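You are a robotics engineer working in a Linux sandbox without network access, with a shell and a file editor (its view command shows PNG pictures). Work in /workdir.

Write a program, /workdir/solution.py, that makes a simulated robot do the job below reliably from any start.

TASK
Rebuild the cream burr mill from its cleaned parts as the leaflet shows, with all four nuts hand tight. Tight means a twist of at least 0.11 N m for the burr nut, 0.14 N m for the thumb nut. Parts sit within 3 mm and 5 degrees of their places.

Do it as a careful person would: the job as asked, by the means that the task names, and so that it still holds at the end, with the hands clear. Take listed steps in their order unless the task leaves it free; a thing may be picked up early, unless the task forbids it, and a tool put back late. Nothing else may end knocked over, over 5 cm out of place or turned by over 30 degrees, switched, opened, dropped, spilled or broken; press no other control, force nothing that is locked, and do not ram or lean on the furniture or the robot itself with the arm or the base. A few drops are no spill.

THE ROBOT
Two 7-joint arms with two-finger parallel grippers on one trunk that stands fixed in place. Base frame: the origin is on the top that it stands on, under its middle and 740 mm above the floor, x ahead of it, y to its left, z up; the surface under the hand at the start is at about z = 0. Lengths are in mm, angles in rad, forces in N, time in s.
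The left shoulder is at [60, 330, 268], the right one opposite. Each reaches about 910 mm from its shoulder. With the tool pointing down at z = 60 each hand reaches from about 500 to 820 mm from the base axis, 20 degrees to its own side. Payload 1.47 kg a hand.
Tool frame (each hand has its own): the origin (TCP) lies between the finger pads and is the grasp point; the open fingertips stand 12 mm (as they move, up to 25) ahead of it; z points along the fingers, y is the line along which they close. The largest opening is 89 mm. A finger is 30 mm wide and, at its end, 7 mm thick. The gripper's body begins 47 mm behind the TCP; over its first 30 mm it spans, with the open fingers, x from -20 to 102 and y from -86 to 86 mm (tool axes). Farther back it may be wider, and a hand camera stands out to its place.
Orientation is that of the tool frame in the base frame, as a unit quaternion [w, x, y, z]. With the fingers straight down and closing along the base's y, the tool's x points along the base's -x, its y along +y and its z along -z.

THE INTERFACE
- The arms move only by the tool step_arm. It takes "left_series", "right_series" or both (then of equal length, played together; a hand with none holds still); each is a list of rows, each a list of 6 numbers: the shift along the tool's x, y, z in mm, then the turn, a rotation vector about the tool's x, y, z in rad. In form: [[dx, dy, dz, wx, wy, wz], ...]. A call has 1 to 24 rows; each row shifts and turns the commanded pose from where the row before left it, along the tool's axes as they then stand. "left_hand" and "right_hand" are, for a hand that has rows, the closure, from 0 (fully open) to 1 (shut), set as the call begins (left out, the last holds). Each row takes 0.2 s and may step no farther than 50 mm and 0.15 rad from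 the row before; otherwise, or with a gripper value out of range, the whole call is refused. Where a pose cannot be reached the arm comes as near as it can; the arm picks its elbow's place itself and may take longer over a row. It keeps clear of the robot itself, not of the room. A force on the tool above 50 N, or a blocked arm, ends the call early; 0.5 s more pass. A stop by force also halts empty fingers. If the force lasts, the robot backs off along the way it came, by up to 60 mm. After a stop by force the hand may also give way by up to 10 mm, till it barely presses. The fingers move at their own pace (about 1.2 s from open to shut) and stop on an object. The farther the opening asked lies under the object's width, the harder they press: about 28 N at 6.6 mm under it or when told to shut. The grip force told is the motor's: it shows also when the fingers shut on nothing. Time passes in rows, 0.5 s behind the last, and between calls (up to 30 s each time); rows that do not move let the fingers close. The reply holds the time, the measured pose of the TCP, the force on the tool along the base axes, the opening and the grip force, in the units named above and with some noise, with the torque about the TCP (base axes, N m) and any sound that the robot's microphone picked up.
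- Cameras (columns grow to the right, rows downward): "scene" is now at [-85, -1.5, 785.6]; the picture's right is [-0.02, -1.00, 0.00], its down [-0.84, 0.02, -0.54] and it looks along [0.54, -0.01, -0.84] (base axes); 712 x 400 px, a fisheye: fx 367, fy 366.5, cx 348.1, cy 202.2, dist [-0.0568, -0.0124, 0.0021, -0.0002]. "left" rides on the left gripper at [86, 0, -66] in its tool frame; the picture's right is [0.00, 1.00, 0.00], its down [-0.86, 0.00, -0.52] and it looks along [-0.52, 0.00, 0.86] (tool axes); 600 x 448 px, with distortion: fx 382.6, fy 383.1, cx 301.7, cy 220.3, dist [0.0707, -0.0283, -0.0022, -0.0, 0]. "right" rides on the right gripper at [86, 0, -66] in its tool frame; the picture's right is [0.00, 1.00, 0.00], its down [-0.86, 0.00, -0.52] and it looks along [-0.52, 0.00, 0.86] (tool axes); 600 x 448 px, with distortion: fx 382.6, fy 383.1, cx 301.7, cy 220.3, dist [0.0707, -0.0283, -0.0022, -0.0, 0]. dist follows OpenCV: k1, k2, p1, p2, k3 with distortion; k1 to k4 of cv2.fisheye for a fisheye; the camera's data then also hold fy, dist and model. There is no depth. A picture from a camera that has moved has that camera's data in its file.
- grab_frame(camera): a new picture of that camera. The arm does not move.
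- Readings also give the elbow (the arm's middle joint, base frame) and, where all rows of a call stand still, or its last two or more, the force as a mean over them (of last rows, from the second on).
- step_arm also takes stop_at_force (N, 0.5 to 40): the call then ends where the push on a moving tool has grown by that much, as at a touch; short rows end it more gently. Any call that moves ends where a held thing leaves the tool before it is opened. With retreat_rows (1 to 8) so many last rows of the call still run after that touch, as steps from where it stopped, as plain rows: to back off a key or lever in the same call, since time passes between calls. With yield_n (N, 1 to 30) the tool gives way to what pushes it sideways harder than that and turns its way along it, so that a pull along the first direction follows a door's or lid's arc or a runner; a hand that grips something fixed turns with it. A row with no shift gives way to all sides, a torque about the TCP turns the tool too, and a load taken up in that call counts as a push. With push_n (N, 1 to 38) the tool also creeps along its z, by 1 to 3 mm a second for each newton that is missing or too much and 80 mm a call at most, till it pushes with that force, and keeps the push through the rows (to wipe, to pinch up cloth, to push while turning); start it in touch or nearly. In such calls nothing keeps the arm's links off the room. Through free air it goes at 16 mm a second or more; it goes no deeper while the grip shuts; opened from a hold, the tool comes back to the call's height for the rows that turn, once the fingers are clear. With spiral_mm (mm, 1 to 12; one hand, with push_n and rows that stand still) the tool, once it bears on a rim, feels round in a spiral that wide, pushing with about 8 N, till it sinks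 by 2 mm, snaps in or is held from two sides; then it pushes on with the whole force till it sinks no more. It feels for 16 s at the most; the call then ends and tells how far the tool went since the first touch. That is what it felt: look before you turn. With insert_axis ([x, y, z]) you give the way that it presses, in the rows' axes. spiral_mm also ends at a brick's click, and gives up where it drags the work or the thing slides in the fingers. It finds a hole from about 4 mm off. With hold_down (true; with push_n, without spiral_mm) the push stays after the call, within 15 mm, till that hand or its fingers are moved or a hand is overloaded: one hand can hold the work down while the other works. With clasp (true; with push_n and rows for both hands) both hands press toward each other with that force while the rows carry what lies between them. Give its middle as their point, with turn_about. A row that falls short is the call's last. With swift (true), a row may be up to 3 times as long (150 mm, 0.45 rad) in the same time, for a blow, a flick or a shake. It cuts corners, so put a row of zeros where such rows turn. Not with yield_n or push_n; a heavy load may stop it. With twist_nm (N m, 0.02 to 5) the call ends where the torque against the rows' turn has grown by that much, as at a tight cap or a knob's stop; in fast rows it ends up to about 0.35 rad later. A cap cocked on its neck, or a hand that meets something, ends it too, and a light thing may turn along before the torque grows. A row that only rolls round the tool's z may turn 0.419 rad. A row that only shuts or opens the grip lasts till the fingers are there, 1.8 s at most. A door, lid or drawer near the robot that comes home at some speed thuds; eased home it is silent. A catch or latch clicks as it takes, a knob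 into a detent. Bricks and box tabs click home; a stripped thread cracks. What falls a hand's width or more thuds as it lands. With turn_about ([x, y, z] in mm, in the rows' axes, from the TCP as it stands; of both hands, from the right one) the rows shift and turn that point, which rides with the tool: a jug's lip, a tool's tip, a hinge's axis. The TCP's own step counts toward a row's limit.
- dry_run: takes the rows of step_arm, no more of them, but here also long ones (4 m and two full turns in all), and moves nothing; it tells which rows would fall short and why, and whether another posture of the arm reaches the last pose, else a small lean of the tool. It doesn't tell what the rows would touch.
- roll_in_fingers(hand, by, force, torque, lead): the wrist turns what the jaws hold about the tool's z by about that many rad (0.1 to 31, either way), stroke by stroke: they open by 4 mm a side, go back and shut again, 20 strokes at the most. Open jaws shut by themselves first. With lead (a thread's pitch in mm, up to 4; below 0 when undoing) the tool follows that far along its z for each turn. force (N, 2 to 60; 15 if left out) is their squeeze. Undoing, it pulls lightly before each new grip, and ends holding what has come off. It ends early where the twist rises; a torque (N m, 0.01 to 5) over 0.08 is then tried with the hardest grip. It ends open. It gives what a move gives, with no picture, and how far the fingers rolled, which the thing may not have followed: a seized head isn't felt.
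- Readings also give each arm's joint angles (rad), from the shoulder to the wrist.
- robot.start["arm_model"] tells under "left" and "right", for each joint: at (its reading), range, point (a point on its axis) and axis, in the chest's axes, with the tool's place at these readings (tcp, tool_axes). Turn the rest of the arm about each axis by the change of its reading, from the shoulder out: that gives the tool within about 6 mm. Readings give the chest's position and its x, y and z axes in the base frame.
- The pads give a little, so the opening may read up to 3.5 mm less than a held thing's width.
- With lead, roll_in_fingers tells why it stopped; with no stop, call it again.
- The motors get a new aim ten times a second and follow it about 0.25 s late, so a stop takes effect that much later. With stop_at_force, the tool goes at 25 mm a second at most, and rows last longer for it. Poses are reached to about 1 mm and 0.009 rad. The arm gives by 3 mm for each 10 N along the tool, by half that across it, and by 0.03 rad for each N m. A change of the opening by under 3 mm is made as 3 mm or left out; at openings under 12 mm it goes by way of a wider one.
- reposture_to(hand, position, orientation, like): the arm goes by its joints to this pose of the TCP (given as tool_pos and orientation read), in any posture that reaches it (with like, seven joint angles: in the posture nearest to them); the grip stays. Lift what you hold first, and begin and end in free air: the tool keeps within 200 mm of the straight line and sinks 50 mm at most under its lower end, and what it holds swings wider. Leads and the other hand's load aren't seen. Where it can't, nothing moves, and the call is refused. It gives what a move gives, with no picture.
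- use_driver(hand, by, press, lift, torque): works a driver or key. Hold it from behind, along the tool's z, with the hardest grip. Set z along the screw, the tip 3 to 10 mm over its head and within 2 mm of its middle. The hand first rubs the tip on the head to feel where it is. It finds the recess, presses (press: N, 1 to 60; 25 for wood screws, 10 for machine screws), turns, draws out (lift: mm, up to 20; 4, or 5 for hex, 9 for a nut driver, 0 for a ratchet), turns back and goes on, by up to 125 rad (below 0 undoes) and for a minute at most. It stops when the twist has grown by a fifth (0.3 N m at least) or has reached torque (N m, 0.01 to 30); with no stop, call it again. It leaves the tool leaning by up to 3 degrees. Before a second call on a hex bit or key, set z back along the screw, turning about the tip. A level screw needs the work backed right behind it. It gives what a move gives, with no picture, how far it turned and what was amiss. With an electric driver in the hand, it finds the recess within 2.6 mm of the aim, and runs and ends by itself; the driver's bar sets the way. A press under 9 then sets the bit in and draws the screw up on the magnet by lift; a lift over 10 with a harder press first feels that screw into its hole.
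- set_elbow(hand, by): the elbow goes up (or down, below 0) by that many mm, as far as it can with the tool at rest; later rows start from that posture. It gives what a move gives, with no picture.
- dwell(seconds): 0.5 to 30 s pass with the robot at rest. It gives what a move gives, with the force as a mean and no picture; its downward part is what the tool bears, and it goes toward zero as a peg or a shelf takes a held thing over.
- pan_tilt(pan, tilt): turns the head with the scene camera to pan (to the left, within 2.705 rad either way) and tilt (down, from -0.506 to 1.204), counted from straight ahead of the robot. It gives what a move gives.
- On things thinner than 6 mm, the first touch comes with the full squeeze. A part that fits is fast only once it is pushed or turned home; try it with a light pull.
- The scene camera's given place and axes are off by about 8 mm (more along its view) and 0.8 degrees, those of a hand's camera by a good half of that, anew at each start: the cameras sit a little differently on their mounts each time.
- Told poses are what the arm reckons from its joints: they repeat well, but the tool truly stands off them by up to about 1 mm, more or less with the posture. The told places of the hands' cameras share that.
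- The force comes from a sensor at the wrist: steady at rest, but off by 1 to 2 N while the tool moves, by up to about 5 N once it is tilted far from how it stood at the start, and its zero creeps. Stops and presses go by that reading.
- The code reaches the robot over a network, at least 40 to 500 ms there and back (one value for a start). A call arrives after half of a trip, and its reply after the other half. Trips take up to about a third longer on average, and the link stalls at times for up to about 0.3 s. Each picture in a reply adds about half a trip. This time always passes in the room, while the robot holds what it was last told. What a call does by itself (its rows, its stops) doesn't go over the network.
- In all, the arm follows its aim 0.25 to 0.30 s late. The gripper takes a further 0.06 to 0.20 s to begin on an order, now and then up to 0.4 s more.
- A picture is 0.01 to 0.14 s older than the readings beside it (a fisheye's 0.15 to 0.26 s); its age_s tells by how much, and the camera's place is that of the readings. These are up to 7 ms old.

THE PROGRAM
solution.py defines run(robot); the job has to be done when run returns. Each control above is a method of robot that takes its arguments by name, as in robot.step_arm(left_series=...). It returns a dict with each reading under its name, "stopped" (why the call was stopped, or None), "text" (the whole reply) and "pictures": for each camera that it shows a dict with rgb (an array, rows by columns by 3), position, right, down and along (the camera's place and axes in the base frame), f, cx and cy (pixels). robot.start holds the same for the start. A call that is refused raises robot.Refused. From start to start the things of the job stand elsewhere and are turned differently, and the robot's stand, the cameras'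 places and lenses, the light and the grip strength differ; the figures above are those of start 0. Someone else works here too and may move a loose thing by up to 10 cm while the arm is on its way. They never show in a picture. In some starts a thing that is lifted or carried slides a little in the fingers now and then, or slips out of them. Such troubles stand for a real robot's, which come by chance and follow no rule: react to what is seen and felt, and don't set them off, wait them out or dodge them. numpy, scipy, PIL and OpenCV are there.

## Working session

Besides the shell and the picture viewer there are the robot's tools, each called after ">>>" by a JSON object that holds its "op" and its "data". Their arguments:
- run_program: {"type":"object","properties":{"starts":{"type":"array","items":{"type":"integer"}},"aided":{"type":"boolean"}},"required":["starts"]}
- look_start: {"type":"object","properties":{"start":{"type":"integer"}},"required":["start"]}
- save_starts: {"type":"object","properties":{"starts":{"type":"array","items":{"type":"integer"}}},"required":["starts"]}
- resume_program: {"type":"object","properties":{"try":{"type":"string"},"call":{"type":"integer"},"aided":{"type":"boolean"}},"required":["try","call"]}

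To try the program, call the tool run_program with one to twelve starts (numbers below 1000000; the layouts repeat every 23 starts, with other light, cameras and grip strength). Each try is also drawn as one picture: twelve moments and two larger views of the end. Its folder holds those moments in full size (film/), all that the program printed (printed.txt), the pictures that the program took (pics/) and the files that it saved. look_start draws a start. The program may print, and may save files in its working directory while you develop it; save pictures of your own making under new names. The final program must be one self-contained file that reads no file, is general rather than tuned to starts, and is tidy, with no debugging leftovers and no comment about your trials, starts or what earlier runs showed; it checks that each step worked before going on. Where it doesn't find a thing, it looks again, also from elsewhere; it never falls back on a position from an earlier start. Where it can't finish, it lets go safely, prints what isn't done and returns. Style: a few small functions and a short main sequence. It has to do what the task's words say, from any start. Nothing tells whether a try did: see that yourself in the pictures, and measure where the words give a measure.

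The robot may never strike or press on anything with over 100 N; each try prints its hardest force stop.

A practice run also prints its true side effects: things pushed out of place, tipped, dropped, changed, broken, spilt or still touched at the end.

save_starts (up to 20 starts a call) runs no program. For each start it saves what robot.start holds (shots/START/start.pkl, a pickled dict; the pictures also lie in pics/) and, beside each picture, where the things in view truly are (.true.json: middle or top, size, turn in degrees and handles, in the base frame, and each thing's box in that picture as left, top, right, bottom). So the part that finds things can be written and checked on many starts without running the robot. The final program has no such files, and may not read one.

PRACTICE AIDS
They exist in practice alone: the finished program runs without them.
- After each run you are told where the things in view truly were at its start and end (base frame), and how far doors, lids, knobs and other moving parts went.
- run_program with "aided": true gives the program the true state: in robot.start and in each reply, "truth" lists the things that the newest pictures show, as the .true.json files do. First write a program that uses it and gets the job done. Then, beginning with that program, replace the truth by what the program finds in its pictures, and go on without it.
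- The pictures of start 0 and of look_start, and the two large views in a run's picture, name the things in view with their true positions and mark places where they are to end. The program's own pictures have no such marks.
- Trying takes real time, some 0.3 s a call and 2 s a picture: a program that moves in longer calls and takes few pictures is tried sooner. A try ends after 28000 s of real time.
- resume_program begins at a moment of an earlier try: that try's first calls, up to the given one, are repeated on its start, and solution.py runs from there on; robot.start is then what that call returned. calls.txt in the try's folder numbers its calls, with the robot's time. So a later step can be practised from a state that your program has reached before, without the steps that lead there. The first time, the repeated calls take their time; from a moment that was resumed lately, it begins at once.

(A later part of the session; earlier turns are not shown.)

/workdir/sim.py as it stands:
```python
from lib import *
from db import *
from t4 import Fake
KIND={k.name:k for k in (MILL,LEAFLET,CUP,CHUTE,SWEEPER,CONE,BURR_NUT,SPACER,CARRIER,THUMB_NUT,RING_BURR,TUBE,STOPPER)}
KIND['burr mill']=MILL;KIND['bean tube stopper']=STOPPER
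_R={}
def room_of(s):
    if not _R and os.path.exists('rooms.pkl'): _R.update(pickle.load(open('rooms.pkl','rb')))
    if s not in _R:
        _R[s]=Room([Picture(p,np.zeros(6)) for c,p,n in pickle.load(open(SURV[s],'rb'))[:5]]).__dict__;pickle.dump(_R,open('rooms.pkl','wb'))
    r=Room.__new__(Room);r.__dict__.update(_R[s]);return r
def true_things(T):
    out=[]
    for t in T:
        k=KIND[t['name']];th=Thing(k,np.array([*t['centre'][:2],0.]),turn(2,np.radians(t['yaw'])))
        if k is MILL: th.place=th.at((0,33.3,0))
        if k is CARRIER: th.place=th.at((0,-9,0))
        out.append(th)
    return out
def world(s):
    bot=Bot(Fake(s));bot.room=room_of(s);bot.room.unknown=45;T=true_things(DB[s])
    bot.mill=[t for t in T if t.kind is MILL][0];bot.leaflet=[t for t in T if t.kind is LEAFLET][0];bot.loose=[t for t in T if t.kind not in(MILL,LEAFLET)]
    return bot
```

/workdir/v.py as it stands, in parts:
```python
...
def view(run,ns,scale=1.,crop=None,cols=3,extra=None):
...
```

```bash
cd /workdir && cat src/f_bot.py src/j_plan.py src/g_match.py
```

```text
# ---------------------------------------------------------------- the robot

class Bot:
    """The robot's controls, its newest readings and what is known of the things round it."""

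    def __init__(self, robot):
        self.robot, self.now, self.rng = robot, dict(robot.start), np.random.default_rng(0)
        self.mount = {hand: np.zeros(6) for hand in HANDS}
        self.grips = dict.fromkeys(HANDS)  # what each hand holds, in its tool frame
        self.shunned = {hand: [] for hand in HANDS}  # postures from which a hand did not get to its work
        self.room = self.leaflet = self.mill = None
        self.last_seen = np.zeros(3)  # where the part in work last stood on the table
        self.loose, self.done = [], []  # the parts on the table, and the steps whose parts are on the mill

    @property
    def mounted(self):
        return [step.seated(self.mill) for step in self.done]

    @property
    def things(self):
        return [thing for thing in (self.leaflet, self.mill) if thing] + self.mounted + self.loose

    def held(self, hand):
        (position, axes), grip = self.pose(hand), self.grips[hand]
        return Thing(grip.kind, position + axes @ grip.place, axes @ grip.axes)

    def holds(self, hand, thing):
        """Notes that the hand has this thing where it now stands."""
        position, axes = self.pose(hand)
        self.grips[hand] = Thing(thing.kind, (thing.place - position) @ axes, axes.T @ thing.axes)

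    def call(self, control, **arguments):
        try:
            reply = getattr(self.robot, control)(**arguments)
        except self.robot.Refused as refusal:
            raise Refusal(f"{control} was refused: {refusal}") from None
        if control != "dry_run":
            self.now.update(reply)
        return reply

    def look(self, camera):
        data = self.call("grab_frame", camera=camera)["pictures"][camera]
        if camera not in HANDS:
            return Picture(data, np.zeros(6))
        robot = np.vstack([self.balls(camera, 6), self.balls(other_hand(camera)), FIXED])
        return HandPicture(data, self.mount[camera], camera, fingers(*self.pose(camera), self.gap(camera)), robot)

    def balls(self, hand, last_link=7, posture=None):
        links, points, radius = body(self.gap(hand))
        q = self.joints(hand) if posture is None else posture
        return np.c_[place_balls(hand, q[None], links, points)[0], radius][links <= last_link]

    def pose(self, hand):
        w, x, y, z = self.now[f"{hand}_orientation"]
        return np.array(self.now[f"{hand}_tool_pos"]), Rotation.from_quat([x, y, z, w]).as_matrix()

    def joints(self, hand):
        return np.array(self.now[f"{hand}_joint angles"])

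    def gap(self, hand):
        return self.now[f"{hand}_finger_gap"]

    def follow(self, hand, poses, **options):
        """Moves the tool through poses, a row for each; returns why it stopped early, if it did."""
        poses = [self.pose(hand)] + poses
        rows = [np.r_[(b - a) @ axes, Rotation.from_matrix(axes.T @ then).as_rotvec()].tolist()
                for (a, axes), (b, then) in zip(poses, poses[1:])]
        for first in range(0, len(rows), 24):
            stopped = self.call("step_arm", **{f"{hand}_series": rows[first:first + 24]}, **options)["stopped"]
            if stopped:
                return stopped
        return None

    def slide(self, hand, position, axes=None, step=20.0, **options):
        """Moves the tool along a straight line, by steps of this length at most."""
        here, now = self.pose(hand)
        spin = np.zeros(3) if axes is None else Rotation.from_matrix(now.T @ axes).as_rotvec()
        count = int(np.ceil(max(np.linalg.norm(position - here) / step, np.linalg.norm(spin) / 0.12, 1)))
        return self.follow(hand, [(here + share * (position - here), now @ Rotation.from_rotvec(share * spin).as_matrix())
                                  for share in np.arange(1, count + 1) / count], **options)

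    def settle(self, hand, position, axes):
        """Brings the tool to a pose through what should be free air."""
        for _ in range(2):
            if self.slide(hand, position, axes, step=10, stop_at_force=6):
                raise Blocked("the hand met something")
            miss = np.linalg.norm(self.pose(hand)[0] - position)
            if miss < 0.9:
                return
        if miss > 2.5:
            raise Blocked("the hand does not get there")

    def grip(self, hand, gap):
        if abs(gap - self.gap(hand)) > 1:
            self.call("step_arm", **{f"{hand}_series": [[0.0] * 6], f"{hand}_hand": float(np.clip(1 - gap / 89, 0, 1))})

    def space(self, hand, gap=None, touching=(), parked=False):
        """The room for one arm; its hand may come close to the things that it is to be touching."""
        other, grip = other_hand(hand), self.grips[hand]
        load = grip and [[*grip.middle, np.hypot(grip.kind.radius, grip.kind.height / 2)]]
        robot = np.vstack([self.balls(other, posture=self.rest(other) if parked else None) + (0, 0, 0, 5), FIXED])
        others = [thing for thing in self.things if all(apart(thing, t) > 1 for t in touching)]
        return Space(hand, body(self.gap(hand) if gap is None else gap, load), self.room, robot,
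                     blocks_of(others), blocks_of(touching))

    def rest(self, hand):
        toward = (self.room.middle - SHOULDER[hand]) * MIRROR[hand]
        return np.r_[np.arctan2(toward[1], toward[0]), REST[1:]]

    def reposture(self, hand, q):
        position, axes = tool_pose(hand, q)
        return self.call("reposture_to", hand=hand, position=position.tolist(), like=q.tolist(),
                         orientation=np.roll(Rotation.from_matrix(axes).as_quat(), 1).tolist())["stopped"]

    def glide(self, hand, goal):
        """Goes slowly to a posture near by; the robot keeps the tool's way but picks the elbow's itself."""
        start = self.joints(hand)
        (a, now), (b, then) = tool_pose(hand, start), tool_pose(hand, goal)
        count = int(max(np.linalg.norm(b - a) / 18, Rotation.from_matrix(now.T @ then).magnitude() / 0.1)) + 1
        return self.follow(hand, [tool_pose(hand, q) for q in np.linspace(start, goal, count + 1)[1:]])

    def stretch(self, hand, q):
        """One stretch of a way: briskly with an empty hand, slowly with a part in it."""
        carrying = self.grips[hand] is not None
        stopped = carrying and self.glide(hand, q)
        if not stopped and (not carrying or joint_distance(self.joints(hand), q) > 0.2):
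            try:
                stopped = self.reposture(hand, q)
            except Refusal:
                stopped = self.glide(hand, q)
        if stopped or joint_distance(self.joints(hand), q) > 0.9:
            raise Blocked(f"the arm did not keep to its way ({stopped})")

    def travel(self, hand, goal):
        """Takes the arm to a posture, in stretches so short that it keeps to the planned way."""
        path = self.space(hand).route(self.joints(hand), goal, self.rng)
        for a, b in zip(path, path[1:]):
            for q in np.linspace(a, b, int(joint_distance(a, b) / (0.3 if self.grips[hand] else 0.7)) + 2)[1:]:
                self.stretch(hand, q)

    def park(self, hand):
        if joint_distance(self.joints(hand), self.rest(hand)) > 0.4:
            self.travel(hand, self.rest(hand))


def other_hand(hand):
    return HANDS[hand == "left"]


def best_posture(space, positions, axes, near, shunned, margin, extra=0.0):
    """Picks among ways to go through a few poses (options by poses): its cost, its index and the first posture."""
    options, poses = positions.shape[:2]
    axes = np.broadcast_to(axes, (options, poses, 3, 3))
    q = postures(space.hand, positions, axes).reshape(options, poses, -1, 7).swapaxes(1, 2)
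    stops = joint_room(q).min(-1)
    usable = ordinary(q).all(-1) & (np.nan_to_num(np.abs(np.diff(q, axis=2)), nan=9).max((2, 3), initial=0) < 0.9)
    for posture in shunned:
        usable &= np.linalg.norm((q[:, :, 0] - posture) * (1, 2, 0, 2, 0, 2, 0.5), axis=-1) > 0.45
    odd = np.abs(q[..., 2]).max(-1) + np.abs(q[..., 4]).max(-1)
    cost = odd + 0.25 * joint_distance(q[:, :, 0], near) + 2 * np.maximum(0.3 - stops, 0)
    cost += 3 * np.maximum(0.85 - q[..., 3], 0).max(-1) + np.reshape(extra, (-1, 1))
    order = np.argsort(np.where(usable, cost, np.inf), axis=None)[:usable.sum()]
    best = (np.inf, None, None)
    for batch in np.split(order, np.arange(100, len(order), 100)):
        option, way = np.unravel_index(batch, cost.shape)
        if not len(batch) or cost[option[0], way[0]] > best[0]:
            break
        clear = space.clearance(q[option, way].reshape(-1, 7), hand_low=True).reshape(-1, poses).min(1)
        total = np.where(clear >= margin, cost[option, way] + 0.06 * np.maximum(margin + 22 - clear, 0), np.inf)
        k = np.argmin(total)
        if total[k] < best[0]:
            best = (total[k], option[k], q[option[k], way[k], 0])
    return best


# ---------------------------------------------------------------- choosing hand, hold and way

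MARGINS = (6.0, 0.0, -6.0, -12.0)  # of room round the arm: the wider ones are tried first
BACK_OFF = 70.0  # how far from a part on the table the hand begins its straight approach


@dataclass
class Reach:
    """A way to get a hand over a thing: its cost, the thing turned as it suits, and the posture to come by."""
    cost: float
    hand: str = None
    hold: Hold = None
    thing: Thing = None
    posture: np.ndarray = None


def opening(kind):
    return min(kind.width + 18, 89)


def best_reach(bot, hand, hold, things, rise, space, margin, extra=0.0):
    grip = hold.grip(things[0].kind) if hold else bot.grips[hand]
    positions, axes = (np.array(x) for x in zip(*(tool_for(thing, grip) for thing in things)))
    back = -BACK_OFF * axes[:, :, 2] if rise is None else rise * UP
    line = np.stack([positions + share * back for share in (1.0, 0.5, 0.0)], 1)
    failed = [q for q in bot.shunned[hand] if np.linalg.norm((tool_pose(hand, q)[0] - things[0].place)[:2]) < 100]
    cost, k, posture = best_posture(space, line, axes[:, None], bot.joints(hand), failed, margin + 7 * len(failed), extra)
    return Reach(cost) if k is None else Reach(cost, hand, hold, things[k], posture)


def reach_table(bot, hand, hold, part, margin, turns=None):
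    """For taking a part from the table, or setting it down there."""
    turns = np.arange(part.kind.alike) * 2 * PI / part.kind.alike if turns is None else turns
    space = bot.space(hand, opening(part.kind), touching=[part], parked=True)
    return best_reach(bot, hand, hold, [part.turned(a) for a in turns], None, space, margin)


def safe_height(bot):
    """A height at which a part's foot passes over the mill and all that is on it."""
    return 20 + max(thing.place[2] + thing.kind.height for thing in [bot.mill] + bot.mounted)


def reach_seat(bot, hand, hold, step, margin):
    space = bot.space(hand, step.kind.width + 8, touching=[bot.mill] + bot.mounted, parked=True)
    seats = [step.seated(bot.mill).turned(a) for a in hold.turns]
    askew = 2 * np.abs(hold.turns) * (np.ptp(hold.turns) < 1)
    return best_reach(bot, hand, hold, seats, safe_height(bot) - step.seat[2], space, margin, askew)


def leaning_holds(kind):
    yaws = (0.0,) if kind.alike == 24 else (PI / 2, -PI / 2)
    return [Hold(yaw, 8 * np.sign(pitch) * (kind is not CHUTE), pitch)
            for pitch in (0.0, -0.3, 0.3, -0.55, 0.55, -0.8) for yaw in yaws]


def free_spots(bot, part):
    """Places on the table with room for the part, those on its way to the mill first."""
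    spots = level_grid(bot.room.middle, 800, 40).reshape(-1, 3)
    feet = [(0, 0), *(shoulder[:2] for shoulder in SHOULDER.values())]
    room = np.min([block_distance(spots, blocks_of(bot.things)), cdist(spots[:, :2], feet).min(1) - 170,
                   bot.room.inside_edge(spots) - 40], 0) - part.kind.radius
    way = np.linalg.norm(spots - part.place, axis=1) + 0.3 * np.linalg.norm(spots - bot.mill.place, axis=1)
    return spots[room > 25][np.argsort((way - 3 * np.minimum(room, 70))[room > 25])]


def relay_spot(bot, take, then):
    """Where the part that take picks up can be set down so that then's hand gets it with then's hold."""
    kind = take.thing.kind
    spots = [spot for spot in free_spots(bot, take.thing)
             if all(230 < np.linalg.norm((spot - SHOULDER[r.hand])[:2]) < 700 for r in (take, then))]
    for spot in spots[:30]:
        for yaw in bot.rng.permutation(np.arange(max(8 // kind.alike, 1)) * PI / 4):
            there = Thing(kind, spot, turn(2, yaw))
            leave = reach_table(bot, take.hand, take.hold, there, 14.0)
            if leave.cost < 2.5 and reach_table(bot, then.hand, then.hold, there, 14.0).cost < 2.5:
                return leave
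    return None


def plan(bot, part, step):
    """How to take the part, and where to: its seat, or a spot on the table if no hand can take it straight there."""
    ways = ([reach_seat(bot, hand, hold, step, margin) for hand in HANDS for hold in step.holds] for margin in MARGINS)
    seats = next(filter(None, ([seat for seat in way if seat.hand] for way in ways)), [])
    for margin in MARGINS if seats else ():
        direct = [(reach_table(bot, seat.hand, seat.hold, part, margin), seat) for seat in seats]
        if any(take.hand for take, _ in direct):
            return min(direct, key=lambda pair: pair[0].cost + pair[1].cost)
        takes = [reach_table(bot, hand, hold, part, margin) for hand in HANDS for hold in leaning_holds(part.kind)]
        for take in sorted((t for t in takes if t.hand), key=lambda t: t.cost + 1.5 * abs(t.hold.pitch))[:4]:
            leave = relay_spot(bot, take, min(seats, key=lambda seat: seat.cost))
            if leave:
                return take, leave
    bot.shunned = {hand: [] for hand in HANDS}
    raise Trouble("no hand gets at it")


# ---------------------------------------------------------------- matching shapes to pictures

ON_TABLE = np.array([20.0, 20.0, 0.0, 0.0, 0.0, 0.3])  # how far a pose may be off, along and about its axes
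MOUNT_PLAY = np.array([3.0, 3.0, 4.5, 0.005, 0.005, 0.005])
FINGER_OUTLINE = np.array([  # straight pieces of an open finger's outline as its camera sees it, in the tool frame
    [(15, 52.15, -1), (15, 52.15, 7)], [(15, 47.7, 9.5), (15, 50.3, 9.5)],
    [(-9, 44.4, 9.16), (9, 44.4, 9.16)], [(-14, 44.4, -6), (-14, 44.4, 6)]])


def fingers(position, axes, gap):
    """A hand's fingers as a thing, to tell what they hide."""
    tip, inner = fingertip(gap), gap / 2
    parts = [(15, 0, 8, tip - 70, tip - 1), (11, 0, 14.5, tip - 70, tip - 12), (15, 0, 30, tip - 75, tip - 50)]
    prisms = [slab(x, *sorted([side * (inner + a), side * (inner + b)]), low, high)
              for side in (-1, 1) for x, a, b, low, high in parts]
    return Thing(Kind("fingers", 60, 70, prisms), position, axes)


class HandPicture(Picture):
    """A picture by a hand's camera; it is blind where the fingers or the robot's other parts (as balls) show."""

    def __init__(self, data, mount, hand, fingers, robot):
        super().__init__(data, mount)
        self.hand, self.told_place, self.fingers, self.robot = hand, fingers.at(EYE), fingers, robot

    @cached_property
    def blind(self):
        return self.covered([self.fingers], 5) | self.behind(self.robot)


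def mount_from_fingers(pictures):
    """How a hand's camera sits on its mount, from the dark outline that its open fingers leave in all its pictures."""
    light = np.percentile([p.soft.mean(-1) for p in pictures], 75, 0)
    dark = light < np.percentile(light[-120:], [8, 55]) @ (0.6, 0.4)
    outside = cv2.GaussianBlur(np.where(dark, 0.5 - distance_to(~dark), distance_to(dark) - 0.5).astype(float), (0, 0), 1)
    points = np.linspace(FINGER_OUTLINE[:, 0], FINGER_OUTLINE[:, 1], 8).reshape(-1, 3)
    points = pictures[-1].fingers.at(np.vstack([points, points * (1, -1, 1)]))

    def misses(x):
        return np.r_[map_coordinates(outside, pictures[-1].project(points, x * MOUNT_PLAY).T[::-1], order=1, mode="nearest"), x]

    fit = least_squares(misses, np.zeros(6), loss="soft_l1")
    if np.percentile(np.abs(fit.fun[:-6]), 85) > 1.2:
        raise Trouble("the fingers do not show clearly")
    return fit.x * MOUNT_PLAY


def drawn(picture, thing):
    """The thing's edge points that should show: in its own frame, in the picture, and their normals there."""
    points, along = thing.edges(picture.camera()[0])
    uv = picture.project(thing.at(points))
    normal = unit(picture.project(thing.at(points + 0.2 * along)) - uv)[:, ::-1] * (1, -1)
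    return points, uv, normal


def doubled(normal):
    return np.stack([normal[..., 0] ** 2 - normal[..., 1] ** 2, 2 * normal[..., 0] * normal[..., 1]], -1)


def support(picture, thing):
    """How well the picture bears out the thing's edges (0 to 1), and the share of them that is in view."""
    _, uv, normal = drawn(picture, thing)
    shown = picture.shows(uv)
    ridges = (picture.sample(uv[None], picture.ridges)[0] * doubled(normal)).sum(1)
    return ridges[shown].sum() / max(shown.sum(), 1), shown.mean()


def nearest_edges(picture, thing, reach):
    """For the thing's edge points: the picture's edge across each, within reach pixels, and how clear it is."""
    points, uv, normal = drawn(picture, thing)
    steps = np.arange(-reach - 1, reach + 1.1, 0.5)
    across = uv[:, None] + steps[:, None] * normal[:, None]
    slopes = picture.sample(across, picture.slopes)
    height = np.sqrt(np.maximum(slopes[..., 0] + (slopes[..., 1:] * doubled(normal)[:, None]).sum(-1), 0) / 2)
    before, at, after = height[:, :-2], height[:, 1:-1], height[:, 2:]
    clear = (at > before) * (at >= after) * at ** 2 / (slopes[:, 1:-1, 0] + picture.sample(uv[:, None], picture.faint))
    best = np.arange(len(uv)), (clear * np.sqrt(at) / (1 + (steps[1:-1] / reach) ** 2)).argmax(1)
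    shift = steps[1:-1][best[1]] + 0.25 * ((before - after) / np.minimum(before - 2 * at + after, -1e-6))[best]
    good = picture.shows(across).all(1) & (clear[best] > 0.3)
    return points[good], (uv + shift[:, None] * normal)[good], normal[good], clear[best][good]


def fitted(thing, pictures, play, reaches=(4, 2.5, 1.5)):
    """The thing, moved till its edges lie on the pictures'."""
    scale = np.r_[play[:5], play[5] * (thing.kind.alike < 24)]
    free, x = np.diag(scale)[scale > 0], np.zeros((scale > 0).sum())

    def misses(x, found):
        moved = thing.moved(x @ free)
        return np.concatenate([((p.project(moved.at(points)) - uv) * normal).sum(1)
                               for p, (points, uv, normal, _) in zip(pictures, found)])

    for reach in reaches:
        found = [nearest_edges(p, thing.moved(x @ free), reach) for p in pictures]
        miss, clear = misses(x, found), np.concatenate([f[3] for f in found])
        slope = np.stack([misses(x + 0.01 * step, found) - miss for step in np.eye(len(x))], 1) / 0.01
        step = np.zeros(len(x))
        for _ in range(6):
            weighted = slope.T * clear / (1 + ((miss + slope @ step) / (0.4 * reach)) ** 2) * 0.3
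            step = -np.linalg.solve(weighted @ slope + np.eye(len(x)), weighted @ miss + x)
        x += step
    return thing.moved(x @ free)


def best_shift(picture, thing, centres):
    """Tries the thing with its middle at each of these pixels: the best one's support, and the thing moved there."""
    _, uv, normal = drawn(picture, thing)
    thin = slice(None, None, len(uv) // 100 + 1)
    tried = centres[:, None].astype(np.float32) + (uv - picture.project(thing.middle))[thin].astype(np.float32)
    shown = picture.shows(tried)
    scores = np.einsum("ijk,jk,ij->i", picture.sample(tried, picture.ridges), doubled(normal[thin]), shown)
    scores /= np.maximum(shown.sum(1), 0.7 * shown.shape[1])
    middle = picture.onto_level(centres[scores.argmax()], thing.middle[2])
    return scores.max(), replace(thing, place=thing.place + middle - thing.middle)


def around(uv, reach, step=1.0):
    return level_grid(uv, reach, step).reshape(-1, 3)[:, :2]
```

```bash
cd /workdir && cat dev.py exp.py res.py v.py ed.py rp.py build.sh; cat runs/034_start2/ev.txt | cut -c1-220 | head -120
```

```text
# ======== development harness (not part of the final program)
import pickle,time,base64,traceback,zlib
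np.set_printoptions(precision=1,suppress=True,linewidth=200)
DEV={'n':0,'pics':[],'states':{},'truth':[],'tag':'','t0':time.time()}
LOG=open('log.txt','w');EV=open('ev.txt','w')
def ev(*a): print(DEV['n'],*a,file=EV,flush=True)
KINDS={k.name:k for k in (MILL,LEAFLET,CUP,CHUTE,SWEEPER,CONE,BURR_NUT,SPACER,CARRIER,THUMB_NUT,RING_BURR,TUBE,STOPPER)}
TNAME={'mill':'burr mill','stopper':'bean tube stopper'}
def pk(t): return t and (t.kind.name,t.place.tolist(),t.axes.tolist())
def upk(t): return t and Thing(KINDS[t[0]],np.array(t[1]),np.array(t[2]))
def state(b): return dict(room={k:np.array(v).tolist() for k,v in b.room.__dict__.items()} if b.room else None,mount={h:b.mount[h].tolist() for h in HANDS},grips={h:pk(b.grips[h]) for h in HANDS},leaflet=pk(b.leaflet),mill=pk(b.mill),loose=[pk(t) for t in b.loose],done=[STEPS.index(s) for s in b.done],n=DEV['n'])
def restore(b,s):
    b.room=Room.__new__(Room);b.room.__dict__.update({k:np.array(v) for k,v in s['room'].items()})
    for h in HANDS: b.mount[h][:]=s['mount'][h];b.grips[h]=upk(s['grips'][h])
    b.leaflet,b.mill,b.loose,b.done=upk(s['leaflet']),upk(s['mill']),[upk(t) for t in s['loose']],[STEPS[i] for i in s['done']];DEV['n']=s['n']
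def err(t):
    c=[x for x in DEV['truth'] if x['name']==TNAME.get(t.kind.name,t.kind.name)]
    if not c: return '-'
    m=t.at((0,{'mill':-33.3,'burr carrier':9}.get(t.kind.name,0),0));x=min(c,key=lambda x:np.hypot(*(np.array(x['centre'])-m)[:2]))
    e=(m-x['centre'])[:2]
    return f"e({e[0]:.1f},{e[1]:.1f},{t.place[2]-x['foot_top_z'][0]:.1f})"+(f" y{np.degrees(wrap((t.yaw-np.radians(x['yaw']))*t.kind.alike)/t.kind.alike):.1f}" if t.kind.alike<24 else '')+(f" TILT{x['tilt']}" if x['tilt'] else '')
_call=Bot.call
def call(b,c,**a):
    try: r=_call(b,c,**a)
    except Refusal as e: ev('REFUSED',str(e)[:150]);raise
    if c!='dry_run': DEV['n']+=1
    if r.get('truth') is not None and c=='grab_frame': DEV['truth']=r['truth']
    h=a.get('hand') or a.get('camera') or ('left' if 'left_series' in a else 'right')
    args={k:(v if not k.endswith('series') else (len(v),np.round(np.sum(v,0),2).tolist())) for k,v in a.items() if k not in ('like','orientation','position','insert_axis')}
    extra=' | '.join(l for l in r['text'].split('\n') if not l.startswith(('left_','right_','chest','head','clock','taken')) and 'joints allow' not in l).replace('; the commanded pose is now the measured one','')
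    if h in HANDS and c!='grab_frame':
        p=b.pose(h)[0];l=(p-b.mill.place)@b.mill.axes if b.mill and np.hypot(*(p-b.mill.place)[:2])<130 else p
        print(DEV['n'],b.now['clock'],c,args,np.array(l),'F',np.array(b.now[h+'_ft_force']),'Tz',b.now[h+'_ft_torque'][2],'gap',b.gap(h),b.now[h+'_gripper_force'],'q',np.round(b.joints(h),2).tolist(),extra,file=LOG,flush=True)
    else: print(DEV['n'],c,args,extra,file=LOG,flush=True)
    if 'heard' in extra or 'left the tool' in extra or 'fall short' in extra or 'out of reach' in extra or r.get('stopped') and not ('stop_at_force' in a or 'twist_nm' in a or 'spiral_mm' in a): ev('!',c,extra[:140])
    if c=='grab_frame':
        d=dict(r['pictures'][a['camera']]);d['rgb']=cv2.imencode('.png',d['rgb'])[1].tobytes()
        DEV['pics'].append(dict(n=DEV['n'],tag=DEV['tag'],cam=a['camera'],data=d,now={k:v for k,v in b.now.items() if k not in('pictures','text')},state=state(b)))
    return r
Bot.call=call
def traced(name,before=None,after=None):
    f=globals()[name]
    def g(*a,**k):
        old=DEV['tag'];DEV['tag']=name;x=before(*a,**k) if before else None
        try: r=f(*a,**k)
        except Trouble as e: ev('  x',name,e);raise
        finally: DEV['tag']=old
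        if after: after(x,r,*a,**k)
        return r
    globals()[name]=g
_support=support
def support(p,t): DEV['pic']=p;return _support(p,t)
def sup(t): return '%.2f/%.2f'%_support(DEV['pic'],t)
def b_carry(b,step): DEV['states'][DEV['n']]=state(b);ev('STEP',STEPS.index(step),step.kind.name,f"t={b.now['clock']:.0f} real={time.time()-DEV['t0']:.0f}")
traced('carry_out',b_carry)
traced('take',lambda b,p,r:ev(' take',r.hand,f'pitch {r.hold.pitch} cost {r.cost:.1f}',p.place[:2]),lambda x,_,b,p,r:ev(' took',b.gap(r.hand),b.now[r.hand+'_gripper_force'],b.grips[r.hand].place-r.hold.grip(p.kind).place))
traced('spotted',None,lambda x,r,b,h,p,*a,**k:ev('  spot',f'{apart(r,p):.1f}',err(r),sup(r),f"c{colour_match(DEV['pic'],r):.2f}"))
traced('check_grip',lambda b,h:b.held(h),lambda x,r,b,h:(support(r,b.held(h)),ev('  grip',b.held(h).place-x.place,f't{np.degrees(b.held(h).tilt):.0f}',err(b.held(h)),sup(b.held(h)))))
traced('locate',lambda b,*a:b.mill,lambda x,r,b,st,p:ev('  mill',b.mill.place-x.place,err(b.mill),sup(b.mill),'seat',r.place-st.seated(b.mill).place))
def inmill(b,h): return (b.held(h).place-b.mill.place)@b.mill.axes
traced('lower',None,lambda x,r,b,h,z:ev('  lower',inmill(b,h) if z>0 else r,'F',np.array(b.now[h+'_ft_force'])))
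traced('screw_down',lambda b,h,s:DEV['n'],lambda x,r,b,h,s:ev('  screwed',DEV['n']-x,'calls Tz',b.now[h+'_ft_torque'][2]))
traced('survey',None,lambda x,r,b,p:ev('survey',len(p),'pics, missing',[k.name for k in missing(b).elements()]))
traced('calibrate',None,lambda x,r,b,h,p:ev('mount',h,b.mount[h][:3],b.mount[h][3:]*1000))
traced('check_seat',None,lambda x,r,b,h,p:(support(DEV['last'],r),ev('  seat',r.place-p.place,f't{np.degrees(r.tilt):.0f}',err(r),sup(r))))
_cl=close_look
def close_look(*a): DEV['last']=_cl(*a);return DEV['last']
for name in ('dip_in','sink','set_down','recover','fit','plan','photograph'): traced(name)
RESUME=None
_run=run
def run(robot):
    try:
        if RESUME:
            b=Bot(robot);restore(b,RESUME);globals().get('resumed',assemble)(b)
        else: _run(robot)
    except Exception: ev(traceback.format_exc());print(traceback.format_exc()[-600:])
    finally:
        ev('TRUTH',[(t['name'],t['foot_top_z'],t['tilt']) for t in DEV['truth']]);ev('END',f"real={time.time()-DEV['t0']:.0f} cpu={time.process_time():.0f}")
        pickle.dump(DEV['pics'],open('pics.pkl','wb'));pickle.dump(DEV['states'],open('states.pkl','wb'))
def resumed(b):
    h='left';step=STEPS[12];b.now.update(b.robot.dwell(seconds=.5));twist=b.held(h).yaw-b.mill.yaw
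    b.slide(h,b.pose(h)[0]+8*UP);top=b.pose(h)[0]
    insert(b,h,step,twist);let_go(b,h);b.slide(h,top);check_seat(b,h,step.seated(b.mill).turned(twist));b.done.append(step)
    assemble(b)
# usage: res.py runs/NNN_startS CALL [exp.py]  -> builds solution that resumes from the state saved at that call (step start or a picture)
import sys,pickle,subprocess
S=pickle.load(open(sys.argv[1]+'/states.pkl','rb'));n=int(sys.argv[2])
s=S[n] if n in S else [r for r in pickle.load(open(sys.argv[1]+'/pics.pkl','rb')) if r['n']<=n][-1]['state']
s=dict(s,n=n);open('/tmp/data.py','w').write(f'RESUME={s!r}\n')
subprocess.run(['./build.sh','dev.py','/tmp/data.py']+sys.argv[3:])
# usage: v.py RUN n1 n2 ... : crops round the gripper's work zone with truth overlay (red) of things in view
from rp import *
from sim import true_things
def view(run,ns,scale=1.,crop=None,cols=3,extra=None):
    P=load(run);ims=[]
    for n in ns:
        rec=min(P,key=lambda r:abs(r['n']-n));b,p=botat(rec)
        th=[b.held(rec['cam'])] if rec['cam'] in HANDS and b.grips[rec['cam']] else []
        im=overlay(p,th+(extra(b,p) if extra else []),scale)
        if crop: x0,y0,x1,y1=(int(c*scale) for c in crop);im=im[y0:y1,x0:x1].copy()
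        cv2.putText(im,str(rec['n']),(3,14),0,.5,(0,255,255),1);ims.append(im)
    montage(ims,'/tmp/v.png',cols)
if __name__=='__main__': view(sys.argv[1],[int(a) for a in sys.argv[2:]],1.5,(180,130,420,400))
def sub(f,a,b):
    f=f if '/' in f or f.endswith('.py') else [x for x in __import__('glob').glob('/workdir/src/'+f+'_*.py')][0]
    s=open(f).read();assert s.count(a)==1,(f,a,s.count(a));open(f,'w').write(s.replace(a,b))
def redef(f,name,new,indent=''):
    import re,glob
    f=f if f.endswith('.py') else glob.glob('/workdir/src/'+f+'_*.py')[0]
    s=open(f).read();m=re.search(r'^'+indent+r'def '+name+r'\(.*?\n(?=\n*(?:'+(indent+'[^ \n]|' if indent else '')+r'[^ \n]|\Z))',s,re.S|re.M);assert m,name
    open(f,'w').write(s[:m.start()]+new.strip('\n')+'\n'+s[m.end():] if new else s[:m.start()]+s[m.end():].lstrip('\n'))
from pv import *
import glob
KINDS={k.name:k for k in (MILL,LEAFLET,CUP,CHUTE,SWEEPER,CONE,BURR_NUT,SPACER,CARRIER,THUMB_NUT,RING_BURR,TUBE,STOPPER)}
def upk(t): return t and Thing(KINDS[t[0]],np.array(t[1]),np.array(t[2]))
class Rep:
    Refused=Exception
    def __init__(s,n): s.start=n
    def grab_frame(s,camera): return {'pictures':{camera:s.p}}
def load(run): return pickle.load(open(f'runs/{run}/pics.pkl','rb'))
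def botat(rec):
    r=Rep(rec['now']);b=Bot(r);s=rec['state']
    if s['room']: b.room=Room.__new__(Room);b.room.__dict__.update({k:np.array(v) for k,v in s['room'].items()})
    for h in HANDS: b.mount[h][:]=s['mount'][h];b.grips[h]=upk(s['grips'][h])
    b.leaflet,b.mill,b.loose,b.done=upk(s['leaflet']),upk(s['mill']),[upk(t) for t in s['loose']],[STEPS[i] for i in s['done']]
    r.p=dict(rec['data']);r.p['rgb']=cv2.imdecode(np.frombuffer(r.p['rgb'],np.uint8),1)
    return b,b.look(rec['cam'])
def at(P,n): return botat(min(P,key=lambda r:abs(r['n']-n)))
def bgr(p): return p.rgb[...,::-1].copy()
def overlay(p,things,scale=1.):
    im=cv2.resize(bgr(p),None,fx=scale,fy=scale,interpolation=cv2.INTER_CUBIC);im=(255*(im/255.)**.7).astype(np.uint8)
    for t in things:
        for u in (p.project(t.at(t.edges(p.camera()[0])[0]))+.5)*scale-.5:
            if np.abs(u).max()<5000: cv2.circle(im,(int(u[0]*8),int(u[1]*8)),6,(0,255,0),-1,cv2.LINE_AA,3)
    return im
#!/bin/bash
cat src/[a-z]_*.py $@ > solution.py
python3 -m py_compile solution.py
898   grip [ 0.1  0.1 -0.2] t0 e(0.3,1.0,1.0) 0.49/0.83
898   mill [-0.  -0.1  0. ] e(1.7,1.3,0.0) y-0.4 0.70/0.34 seat [-0.5 -0.   0.2]
900   grip [-0.   0.1  0.1] t0 e(0.1,1.0,0.6) 0.50/0.83
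900   mill [-0.1 -0.   0. ] e(1.6,1.3,0.0) y-0.4 0.69/0.35 seat [-0.5  0.1  0.3]
904   grip [ 0.1 -1.  -0.1] t3 e(-0.3,0.2,2.1) TILT2 0.42/0.82
905   lower [  1.2  -0.4 147. ] F [-0.6  0.4  1. ]
906   grip [-0.1  1.  -0.1] t0 e(-0.3,0.8,0.9) 0.42/0.83
909   seat [-0.5 -0.   0. ] t0 e(0.1,0.9,0.6) 0.58/1.00
909 STEP 13 bean tube t=1716 real=45
909  take right pitch 0.0 cost 0.4 [421.3 238.7]
916   spot 2.4 e(-0.4,2.4,0.0) 0.45/1.00 c0.52
919   spot 1.2 e(-0.5,1.2,0.0) 0.44/1.00 c0.46
922   spot 0.2 e(-0.7,1.0,-0.0) 0.43/0.82 c0.61
925  took 58.1 22.8 [-0.5 -0.3  0.6]
933   grip [ 0. -0. -0.] t0 e(-0.8,0.8,-0.4) 0.44/0.58
933   mill [ 0.2 -0.7  0. ] e(1.8,0.6,0.0) y-0.2 0.70/0.40 seat [-1.   1.5  0.6]
936   grip [-0.2  0.1  0. ] t0 e(0.1,0.7,0.6) 0.39/0.57
936   mill [-0.   0.3  0. ] e(1.8,0.9,0.0) y-0.3 0.64/0.45 seat [-0.9  1.2  1.1]
940   grip [-0.7 -0.1 -1.4] t0 e(-1.3,0.2,-0.9) TILT1 0.35/0.60
941   lower [ -0.3  -1.2 164.1] F [-0.6  0.4  0.7]
942   grip [-0.1 -0.  -0.3] t0 e(-1.5,0.2,-1.2) TILT1 0.37/0.60
945   seat [-0.   0.4 -1.7] t0 e(-0.3,-0.1,-10.1) TILT1 0.13/1.00
945 STEP 14 stopper t=1775 real=123
945  take right pitch 0.0 cost 0.3 [327.5 178.9]
950   spot 1.6 e(0.3,1.6,0.0) 0.51/1.00 c0.99
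952   spot 0.2 e(0.2,1.5,0.0) 0.39/0.93 c0.87
955   spot 0.4 e(-0.1,1.3,0.0) 0.28/0.78 c0.99
958  took 19.7 21.6 [ 0.1 -0.1  0.3]
966   grip [-1.2 -0.7  0.6] t2 e(-0.3,-0.1,0.9) 0.39/0.66
966   mill [ 0.1 -0.   0. ] e(1.9,0.8,0.0) y-0.2 0.67/0.40 seat [ 1.2 -1.5  0.3]
968   grip [ 0.1  0.4 -0.2] t0 e(0.4,0.6,1.9) TILT2 0.38/0.66
968   mill [0.1 0.2 0. ] e(1.9,0.9,0.0) y-0.2 0.62/0.38 seat [ 1.3 -0.9  0.7]
970   x fit the hand met something
970   x carry_out the hand met something
977   grip [-0.4  0.4  0.8] t0 e(-0.3,0.7,3.5) TILT4 0.47/0.66
979   lower 0.9316546588826924 F [-1.3  0.4  0. ]
981 STEP 14 stopper t=1840 real=192
981  take right pitch 0.0 cost 0.0 [ 385. -375.]
984   spot 2.0 e(0.9,-0.8,0.0) 0.40/1.00 c0.61
986   spot 0.5 e(0.8,-0.3,0.0) 0.33/0.92 c0.62
989   spot 0.6 e(0.3,0.0,0.0) 0.28/0.78 c0.74
992  took 19.7 22.0 [-1.1 -0.1 -0.5]
999   grip [-1.   0.8  0.8] t3 e(-0.1,0.8,1.2) 0.40/0.66
999   mill [-1.4 -1.8  0. ] e(0.5,-0.7,0.0) y-0.4 0.71/0.37 seat [ 3.5 -1.1  0.4]
1001   grip [ 0.7 -0.9 -0.3] t4 e(1.2,0.4,2.3) TILT2 0.45/0.67
1001   mill [ 0.1 -0.   0. ] e(0.6,-0.7,0.0) y-0.4 0.69/0.39 seat [ 3.6 -1.1  0.7]
1007   grip [-0.  -0.1  0.3] t1 e(0.1,1.0,1.3) TILT2 0.49/0.67
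1007   x dip_in it has caught on the rim
1009   grip [ 1.  -0.6  0.3] t2 e(0.3,-0.5,0.4) TILT1 0.43/0.66
1009   mill [ 0.1 -0.8  0. ] e(0.7,-1.6,0.0) y-0.4 0.65/0.40 seat [-0.1  0.8  0.4]
1012   grip [0.  0.1 0.3] t0 e(0.5,0.7,2.2) TILT2 0.44/0.66
1012   mill [-0.   0.1  0. ] e(0.7,-1.4,0.0) y-0.4 0.55/0.33 seat [-1.4  1.   1. ]
1014   x fit the hand met something
1014   x carry_out the hand met something
1017 ! step_arm heard: thud
1020   grip [ 0.1  0.5 -3.5] t0 e(-0.6,-0.0,10.7) TILT17 0.29/0.68
1021   x set_down the hand met something
1021   x recover the hand met something
1021 STEP 14 stopper t=1898 real=303
1021   x carry_out it is not to be seen
1025   grip [0.2 3.6 0.1] t9 e(0.2,3.1,10.2) TILT16 0.39/0.65
1027   x set_down the hand met something
1027   x recover the hand met something
1027 STEP 14 stopper t=1907 real=315
1027   x carry_out it is not to be seen
1033   grip [ 0.1 -0.3  0.8] t0 e(-0.9,0.2,4.5) TILT6 0.42/0.65
1035   x set_down the hand met something
1035   x recover the hand met something
1035 STEP 14 stopper t=1918 real=328
1035   x carry_out it is not to be seen
1039   grip [0.2 0.1 0. ] t0 e(-0.0,0.6,4.0) TILT6 0.38/0.65
1041   x set_down the hand met something
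1041   x recover the hand met something
1041 STEP 14 stopper t=1927 real=338
1041   x carry_out it is not to be seen
1048   grip [-0.2  0.2  0.3] t0 e(-0.2,0.4,2.6) TILT4 0.43/0.64
1050   x set_down the hand met something
1050   x recover the hand met something
1050 TRUTH [('burr mill', [0.0, 171.0], 0), ('dosing cup', [14.0, 66.0], 0), ('chute', [74.0, 110.0], 2), ('sweeper wheel', [125.0, 139.0], 0), ('cone burr', [139.0, 159.0], 0), ('burr carrier', [141.0, 157.0], 0), ('rin
1050 END real=357 cpu=10
```

```bash
cd /workdir && grep -E "^(90[0-9]|93[3-9]|94[0-5]|100[2-9]|101[0-8]) " runs/034_start2/log.txt | sed 's/q \[[^]]*\]//' | cut -c1-330; tail -2 runs/034_start2/ev.txt | cut -c1-900; cat runs/034_start2/printed.txt | head -20; ls runs/034_start2
```

```text
900 grab_frame {'camera': 'left'} 
901 1703.1 step_arm {'left_series': (2, [0.09, -0.08, 10.57, -0.0, -0.0, 0.0]), 'stop_at_force': 6} [ -6.7  -4.7 215.8] F [-0.3 -0.1 -0.7] Tz 0.01 gap 49.0 22.5  
902 1704.7 step_arm {'left_series': (2, [-0.6, 0.0, 19.3, -0.0, 0.07, 0.0]), 'stop_at_force': 6} [ -6.9  -4.5 196.5] F [-0.4  0.2 -0.1] Tz 0.01 gap 49.0 22.6  
903 1709.7 step_arm {'left_series': (20, [-0.38, 0.22, 9.29, 0.0, -0.07, 0.0]), 'stop_at_force': 14} [ -6.5  -5.  187.5] F [-0.8  0.3 -0.4] Tz 0.01 gap 49.0 22.4  
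904 grab_frame {'camera': 'left'} 
905 1712.7 step_arm {'left_series': (8, [0.03, -0.03, 10.53, 0.0, 0.0, 0.0]), 'stop_at_force': 4} [ -6.2  -4.9 182.4] F [-0.6  0.4  1. ] Tz 0.0 gap 49.0 23.1  stopped in row 7 (left hand): the force on the tool changed by as much as was asked; the commanded pose now lies on the row's line, as far along as the tool got
906 grab_frame {'camera': 'left'} 
907 1714.8 step_arm {'left_series': (1, [0.0, 0.0, 0.0, 0.0, 0.0, 0.0]), 'left_hand': 0.3595505617977528} [ -6.2  -4.9 182.3] F [-0.5 -0.2  0.4] Tz 0.01 gap 56.4 0.0  
908 1716.3 step_arm {'left_series': (3, [-0.07, -0.77, -40.1, 0.0, 0.0, 0.0])} [ -7.3  -4.5 222.8] F [-0.5  0.1  0.5] Tz 0.01 gap 56.4 0.0  
909 grab_frame {'camera': 'left'} 
933 grab_frame {'camera': 'right'} 
934 1759.2 step_arm {'right_series': (1, [-0.08, -2.43, 4.56, -0.01, 0.0, -0.01]), 'stop_at_force': 6} [ -2.8  -1.6 251.6] F [-0.6  0.3 -0.4] Tz 0.03 gap 58.1 22.8  
935 1760.2 step_arm {'right_series': (1, [-0.09, 1.28, 0.67, 0.0, -0.01, 0.0]), 'stop_at_force': 6} [ -1.3  -0.4 251.5] F [-0.9  0.4 -0.2] Tz 0.03 gap 58.1 22.9  
936 grab_frame {'camera': 'right'} 
937 1762.2 step_arm {'right_series': (2, [-0.23, -0.45, 10.6, -0.01, 0.0, 0.0]), 'stop_at_force': 6} [ -1.2  -1.  240.1] F [-0.9  0.2 -0.1] Tz 0.02 gap 58.1 23.0  
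938 1763.5 step_arm {'right_series': (1, [-5.88, 0.1, 4.68, 0.0, 0.08, 0.0]), 'stop_at_force': 6} [  2.1  -6.6 235.3] F [-0.9  0.3 -0.3] Tz 0.02 gap 58.1 22.8  
939 1768.3 step_arm {'right_series': (20, [6.19, 0.07, 10.11, -0.0, -0.07, -0.01]), 'stop_at_force': 14} [ -1.   -0.4 226.4] F [-0.7  0.4  0.8] Tz 0.03 gap 58.1 23.0  
940 grab_frame {'camera': 'right'} 
941 1770.4 step_arm {'right_series': (9, [-0.06, -0.11, 12.47, 0.0, 0.0, 0.0]), 'stop_at_force': 4} [ -1.   -0.3 226.4] F [-0.6  0.4  0.7] Tz 0.03 gap 58.1 22.6  stopped in row 3 (right hand): the force on the tool changed by as much as was asked; the commanded pose now lies on the row's line, as far along as the tool got
942 grab_frame {'camera': 'right'} 
943 1772.7 step_arm {'right_series': (1, [0.0, 0.0, 0.0, 0.0, 0.0, 0.0]), 'right_hand': 0.2573033707865169} [ -1.   -0.4 226.3] F [-0.8  0.2  0.2] Tz 0.03 gap 66.0 0.0  
944 1774.8 step_arm {'right_series': (2, [0.09, 0.25, -29.63, 0.0, 0.0, 0.0]), 'stop_at_force': 10} [ -1.2  -0.1 255.5] F [-0.9  0.3  0. ] Tz 0.02 gap 66.0 0.1  
945 grab_frame {'camera': 'right'} 
1002 1870.0 step_arm {'right_series': (2, [1.9, 0.43, 10.37, -0.0, -0.07, -0.0]), 'stop_at_force': 6} [  2.2   7.  274.3] F [-0.2 -1.4  3.3] Tz 0.03 gap 19.7 22.1  
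1003 1871.2 step_arm {'right_series': (1, [-1.22, -0.39, 1.36, -0.0, -0.0, -0.0]), 'stop_at_force': 6} [  1.6   6.2 273.8] F [-0.1 -1.   4.2] Tz 0.03 gap 19.7 21.9  
1004 1872.3 step_arm {'right_series': (1, [0.66, -0.28, -0.2, 0.0, -0.08, 0.0]), 'stop_at_force': 6} [  1.2   7.5 273.1] F [-0.7 -1.7  3.7] Tz 0.05 gap 19.7 22.6  
1005 1873.3 step_arm {'right_series': (1, [-0.39, 0.73, -0.85, 0.0, -0.0, 0.0]), 'stop_at_force': 6} [  1.5   6.  273.6] F [ 0.5 -1.   2.8] Tz 0.0 gap 19.7 22.0  
1006 1878.2 step_arm {'right_series': (20, [0.77, -0.25, 9.21, -0.0, 0.07, -0.0]), 'stop_at_force': 14} [  1.8   8.1 268.9] F [ 0.8 -2.4 11.2] Tz 0.01 gap 19.7 22.5  
1007 grab_frame {'camera': 'right'} 
1008 1880.5 step_arm {'right_series': (4, [-0.71, -0.25, -19.72, 0.0, 0.0, 0.0]), 'stop_at_force': 12} [  1.3   5.4 281.7] F [-1.   0.1 -2. ] Tz 0.02 gap 19.7 22.3  
1009 grab_frame {'camera': 'right'} 
1010 1882.5 step_arm {'right_series': (1, [-2.15, 1.74, -0.4, -0.0, -0.03, -0.0]), 'stop_at_force': 6} [  0.    2.6 282.9] F [-1.   0.3 -1.8] Tz 0.01 gap 19.7 22.5  
1011 1883.6 step_arm {'right_series': (1, [0.37, 0.91, 0.69, 0.0, 0.0, 0.0]), 'stop_at_force': 6} [  1.    2.4 282.1] F [-1.   0.2 -1.9] Tz 0.02 gap 19.7 21.8  
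1012 grab_frame {'camera': 'right'} 
1013 1885.7 step_arm {'right_series': (2, [-0.42, 0.73, 10.23, 0.0, -0.0, 0.0]), 'stop_at_force': 6} [  1.5   2.2 280. ] F [-1.   0.1 -1.9] Tz 0.01 gap 19.7 22.0  stopped in row 2 (right hand): the force on the tool changed by as much as was asked; the commanded pose now lies on the row's line, as far along as the tool got
1014 1887.0 step_arm {'right_series': (1, [-0.64, -0.04, -9.57, 0.0, 0.0, 0.0]), 'stop_at_force': 10} [  1.4   2.2 290.1] F [-1.   0.2 -1.9] Tz 0.01 gap 19.7 22.4  
1015 1889.0 step_arm {'right_series': (4, [14.78, 17.15, -52.63, 0.03, 0.0, 0.4])} [ 26.6   5.6 341.2] F [-1.   0.3 -2.1] Tz 0.01 gap 19.7 22.2  
1016 1890.7 step_arm {'right_series': (4, [30.7, 31.17, 35.74, 0.02, 0.01, 0.35])} [ 66.8  -6.7 303. ] F [-1.3  0.1 -1.9] Tz 0.01 gap 19.7 21.9  
1017 1892.5 step_arm {'right_series': (4, [36.67, 25.95, 39.22, 0.02, 0.0, 0.35])} [104.5 -26.3 262.1] F [-1.   0.2 -0.8] Tz 0.01 gap 19.7 22.4  heard: thud
1018 1894.4 step_arm {'right_series': (5, [29.86, -17.01, 77.64, 0.03, -0.01, 0.35])} [ 396.5 -352.4  182.1] F [-1.7  0.  -0.8] Tz 0.01 gap 19.7 21.7  
1050 TRUTH [('burr mill', [0.0, 171.0], 0), ('dosing cup', [14.0, 66.0], 0), ('chute', [74.0, 110.0], 2), ('sweeper wheel', [125.0, 139.0], 0), ('cone burr', [139.0, 159.0], 0), ('burr carrier', [141.0, 157.0], 0), ('ring burr', [0.0, 22.0], 180), ('spacer', [125.0, 141.0], 0), ('spacer', [125.0, 141.0], 0), ('bean tube', [6.0, 81.0], 4), ('bean tube stopper', [67.0, 103.0], 4), ('burr nut', [159.0, 176.0], 0), ('thumb nut', [146.0, 171.0], 0), ('thumb nut', [146.0, 171.0], 0), ('thumb nut', [146.0, 171.0], 0), ('leaflet', [0.0, 265.0], 0)]
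1050 END real=357 cpu=10
stopper: the hand met something; trying again
stopper: the hand met something; trying again
stopper: it is not to be seen; trying again
stopper: it is not to be seen; trying again
stopper: it is not to be seen; trying again
stopper: it is not to be seen; trying again
calls.txt
ev.txt
film
film.png
log.txt
pics
pics.pkl
printed.txt
solution.py
states.pkl
```

```bash
cd /workdir && grep -n "STEP 1[34]" runs/030_start2/ev.txt; awk '$1>=930' runs/030_start2/log.txt | grep -E "push_n|1.5|stop_at_force': 4" | sed 's/q \[[^]]*\]//' | cut -c1-420 | tail -22
```

```text
50:905 STEP 13 bean tube t=1733 real=1311
63:940 STEP 14 stopper t=1807 real=1468
935 1784.3 step_arm {'right_series': (19, [-0.16, -0.08, 28.12, 0.0, 0.0, 0.0]), 'stop_at_force': 4} [ -0.3  -0.5 226.9] F [-0.8  0.2  0.4] Tz 0.02 gap 58.1 25.0  stopped in row 12 (right hand): the force on the tool changed by as much as was asked; the commanded pose now lies on the row's line, as far along as the tool got
936 1801.7 step_arm {'right_series': (6, [0.0, 0.0, 0.0, 0.0, 0.0, 0.0]), 'push_n': 8, 'spiral_mm': 3} [ -1.2  -1.6 218.7] F [-6.3 -1.1  9.1] Tz 0.03 gap 58.1 24.4  the right tool went since the first touch: [-1.2, 1.0, -7.8]
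937 1803.3 step_arm {'right_series': (5, [-0.1, -0.06, 6.52, 0.0, 0.0, 0.0]), 'stop_at_force': 4} [ -1.5  -0.7 218.3] F [-1.4 -0.1  0.8] Tz 0.02 gap 58.1 24.9  stopped in row 4 (right hand): the force on the tool changed by as much as was asked; the commanded pose now lies on the row's line, as far along as the tool got
939 1807.4 step_arm {'right_series': (2, [0.44, 0.13, -37.43, 0.0, 0.0, 0.0]), 'stop_at_force': 10} [ -0.8  -1.5 256. ] F [-1.1  0.3  0.2] Tz 0.02 gap 66.0 0.0  
941 1809.8 step_arm {'right_series': (1, [0.0, 0.0, 0.0, 0.0, 0.0, 0.0]), 'right_hand': 0.5730337078651686} [ -0.8  -1.5 255.7] F [-1.2  0.2  0.2] Tz 0.01 gap 38.1 0.1  
950 1824.8 step_arm {'right_series': (2, [-0.34, 0.38, 2.71, 0.0, 0.0, 0.01]), 'stop_at_force': 4} [328.3 176.6  43.1] F [-0.8  0.2  0.2] Tz 0.01 gap 38.1 0.1  
956 1836.1 step_arm {'right_series': (7, [-28.81, 95.66, -62.02, -0.0, -0.0, 0.17])} [448.4  17.7 240.7] F [-0.9  0.4 -0.4] Tz 0.02 gap 19.7 21.5  
966 1850.6 step_arm {'right_series': (12, [-0.08, 0.1, 17.44, 0.0, 0.0, 0.0]), 'stop_at_force': 4} [ -0.5   0.7 268.1] F [-0.3  0.7 -0.8] Tz 0.02 gap 19.7 22.0  stopped in row 7 (right hand): the force on the tool changed by as much as was asked; the commanded pose now lies on the row's line, as far along as the tool got
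967 1868.3 step_arm {'right_series': (6, [0.0, 0.0, 0.0, 0.0, 0.0, 0.0]), 'push_n': 8, 'spiral_mm': 3} [ -1.2   0.3 260. ] F [-2.  -2.1  6.8] Tz 0.03 gap 20.1 22.0  the right tool went since the first touch: [-0.9, 0.3, -6.6]
968 1870.0 step_arm {'right_series': (3, [0.0, 0.01, 3.14, 0.0, 0.0, 0.0]), 'stop_at_force': 4} [ -1.2   0.1 259.8] F [-0.5 -0.2  0.2] Tz 0.04 gap 20.1 21.9  stopped in row 3 (right hand): the force on the tool changed by as much as was asked; the commanded pose now lies on the row's line, as far along as the tool got
969 1871.8 step_arm {'right_series': (1, [0.0, 0.0, 0.0, 0.0, 0.0, 0.0]), 'right_hand': 0.6842696629213483} [ -1.5  -1.2 259.9] F [-1.1  0.   0.4] Tz 0.02 gap 27.9 0.3  
```

```bash
cd /workdir && python3 - <<'E'
from v import *
view('034_start2',[958,966,999,933,936,945],2.2,(190,150,410,400),3)
E
```

```text
(no output)
```

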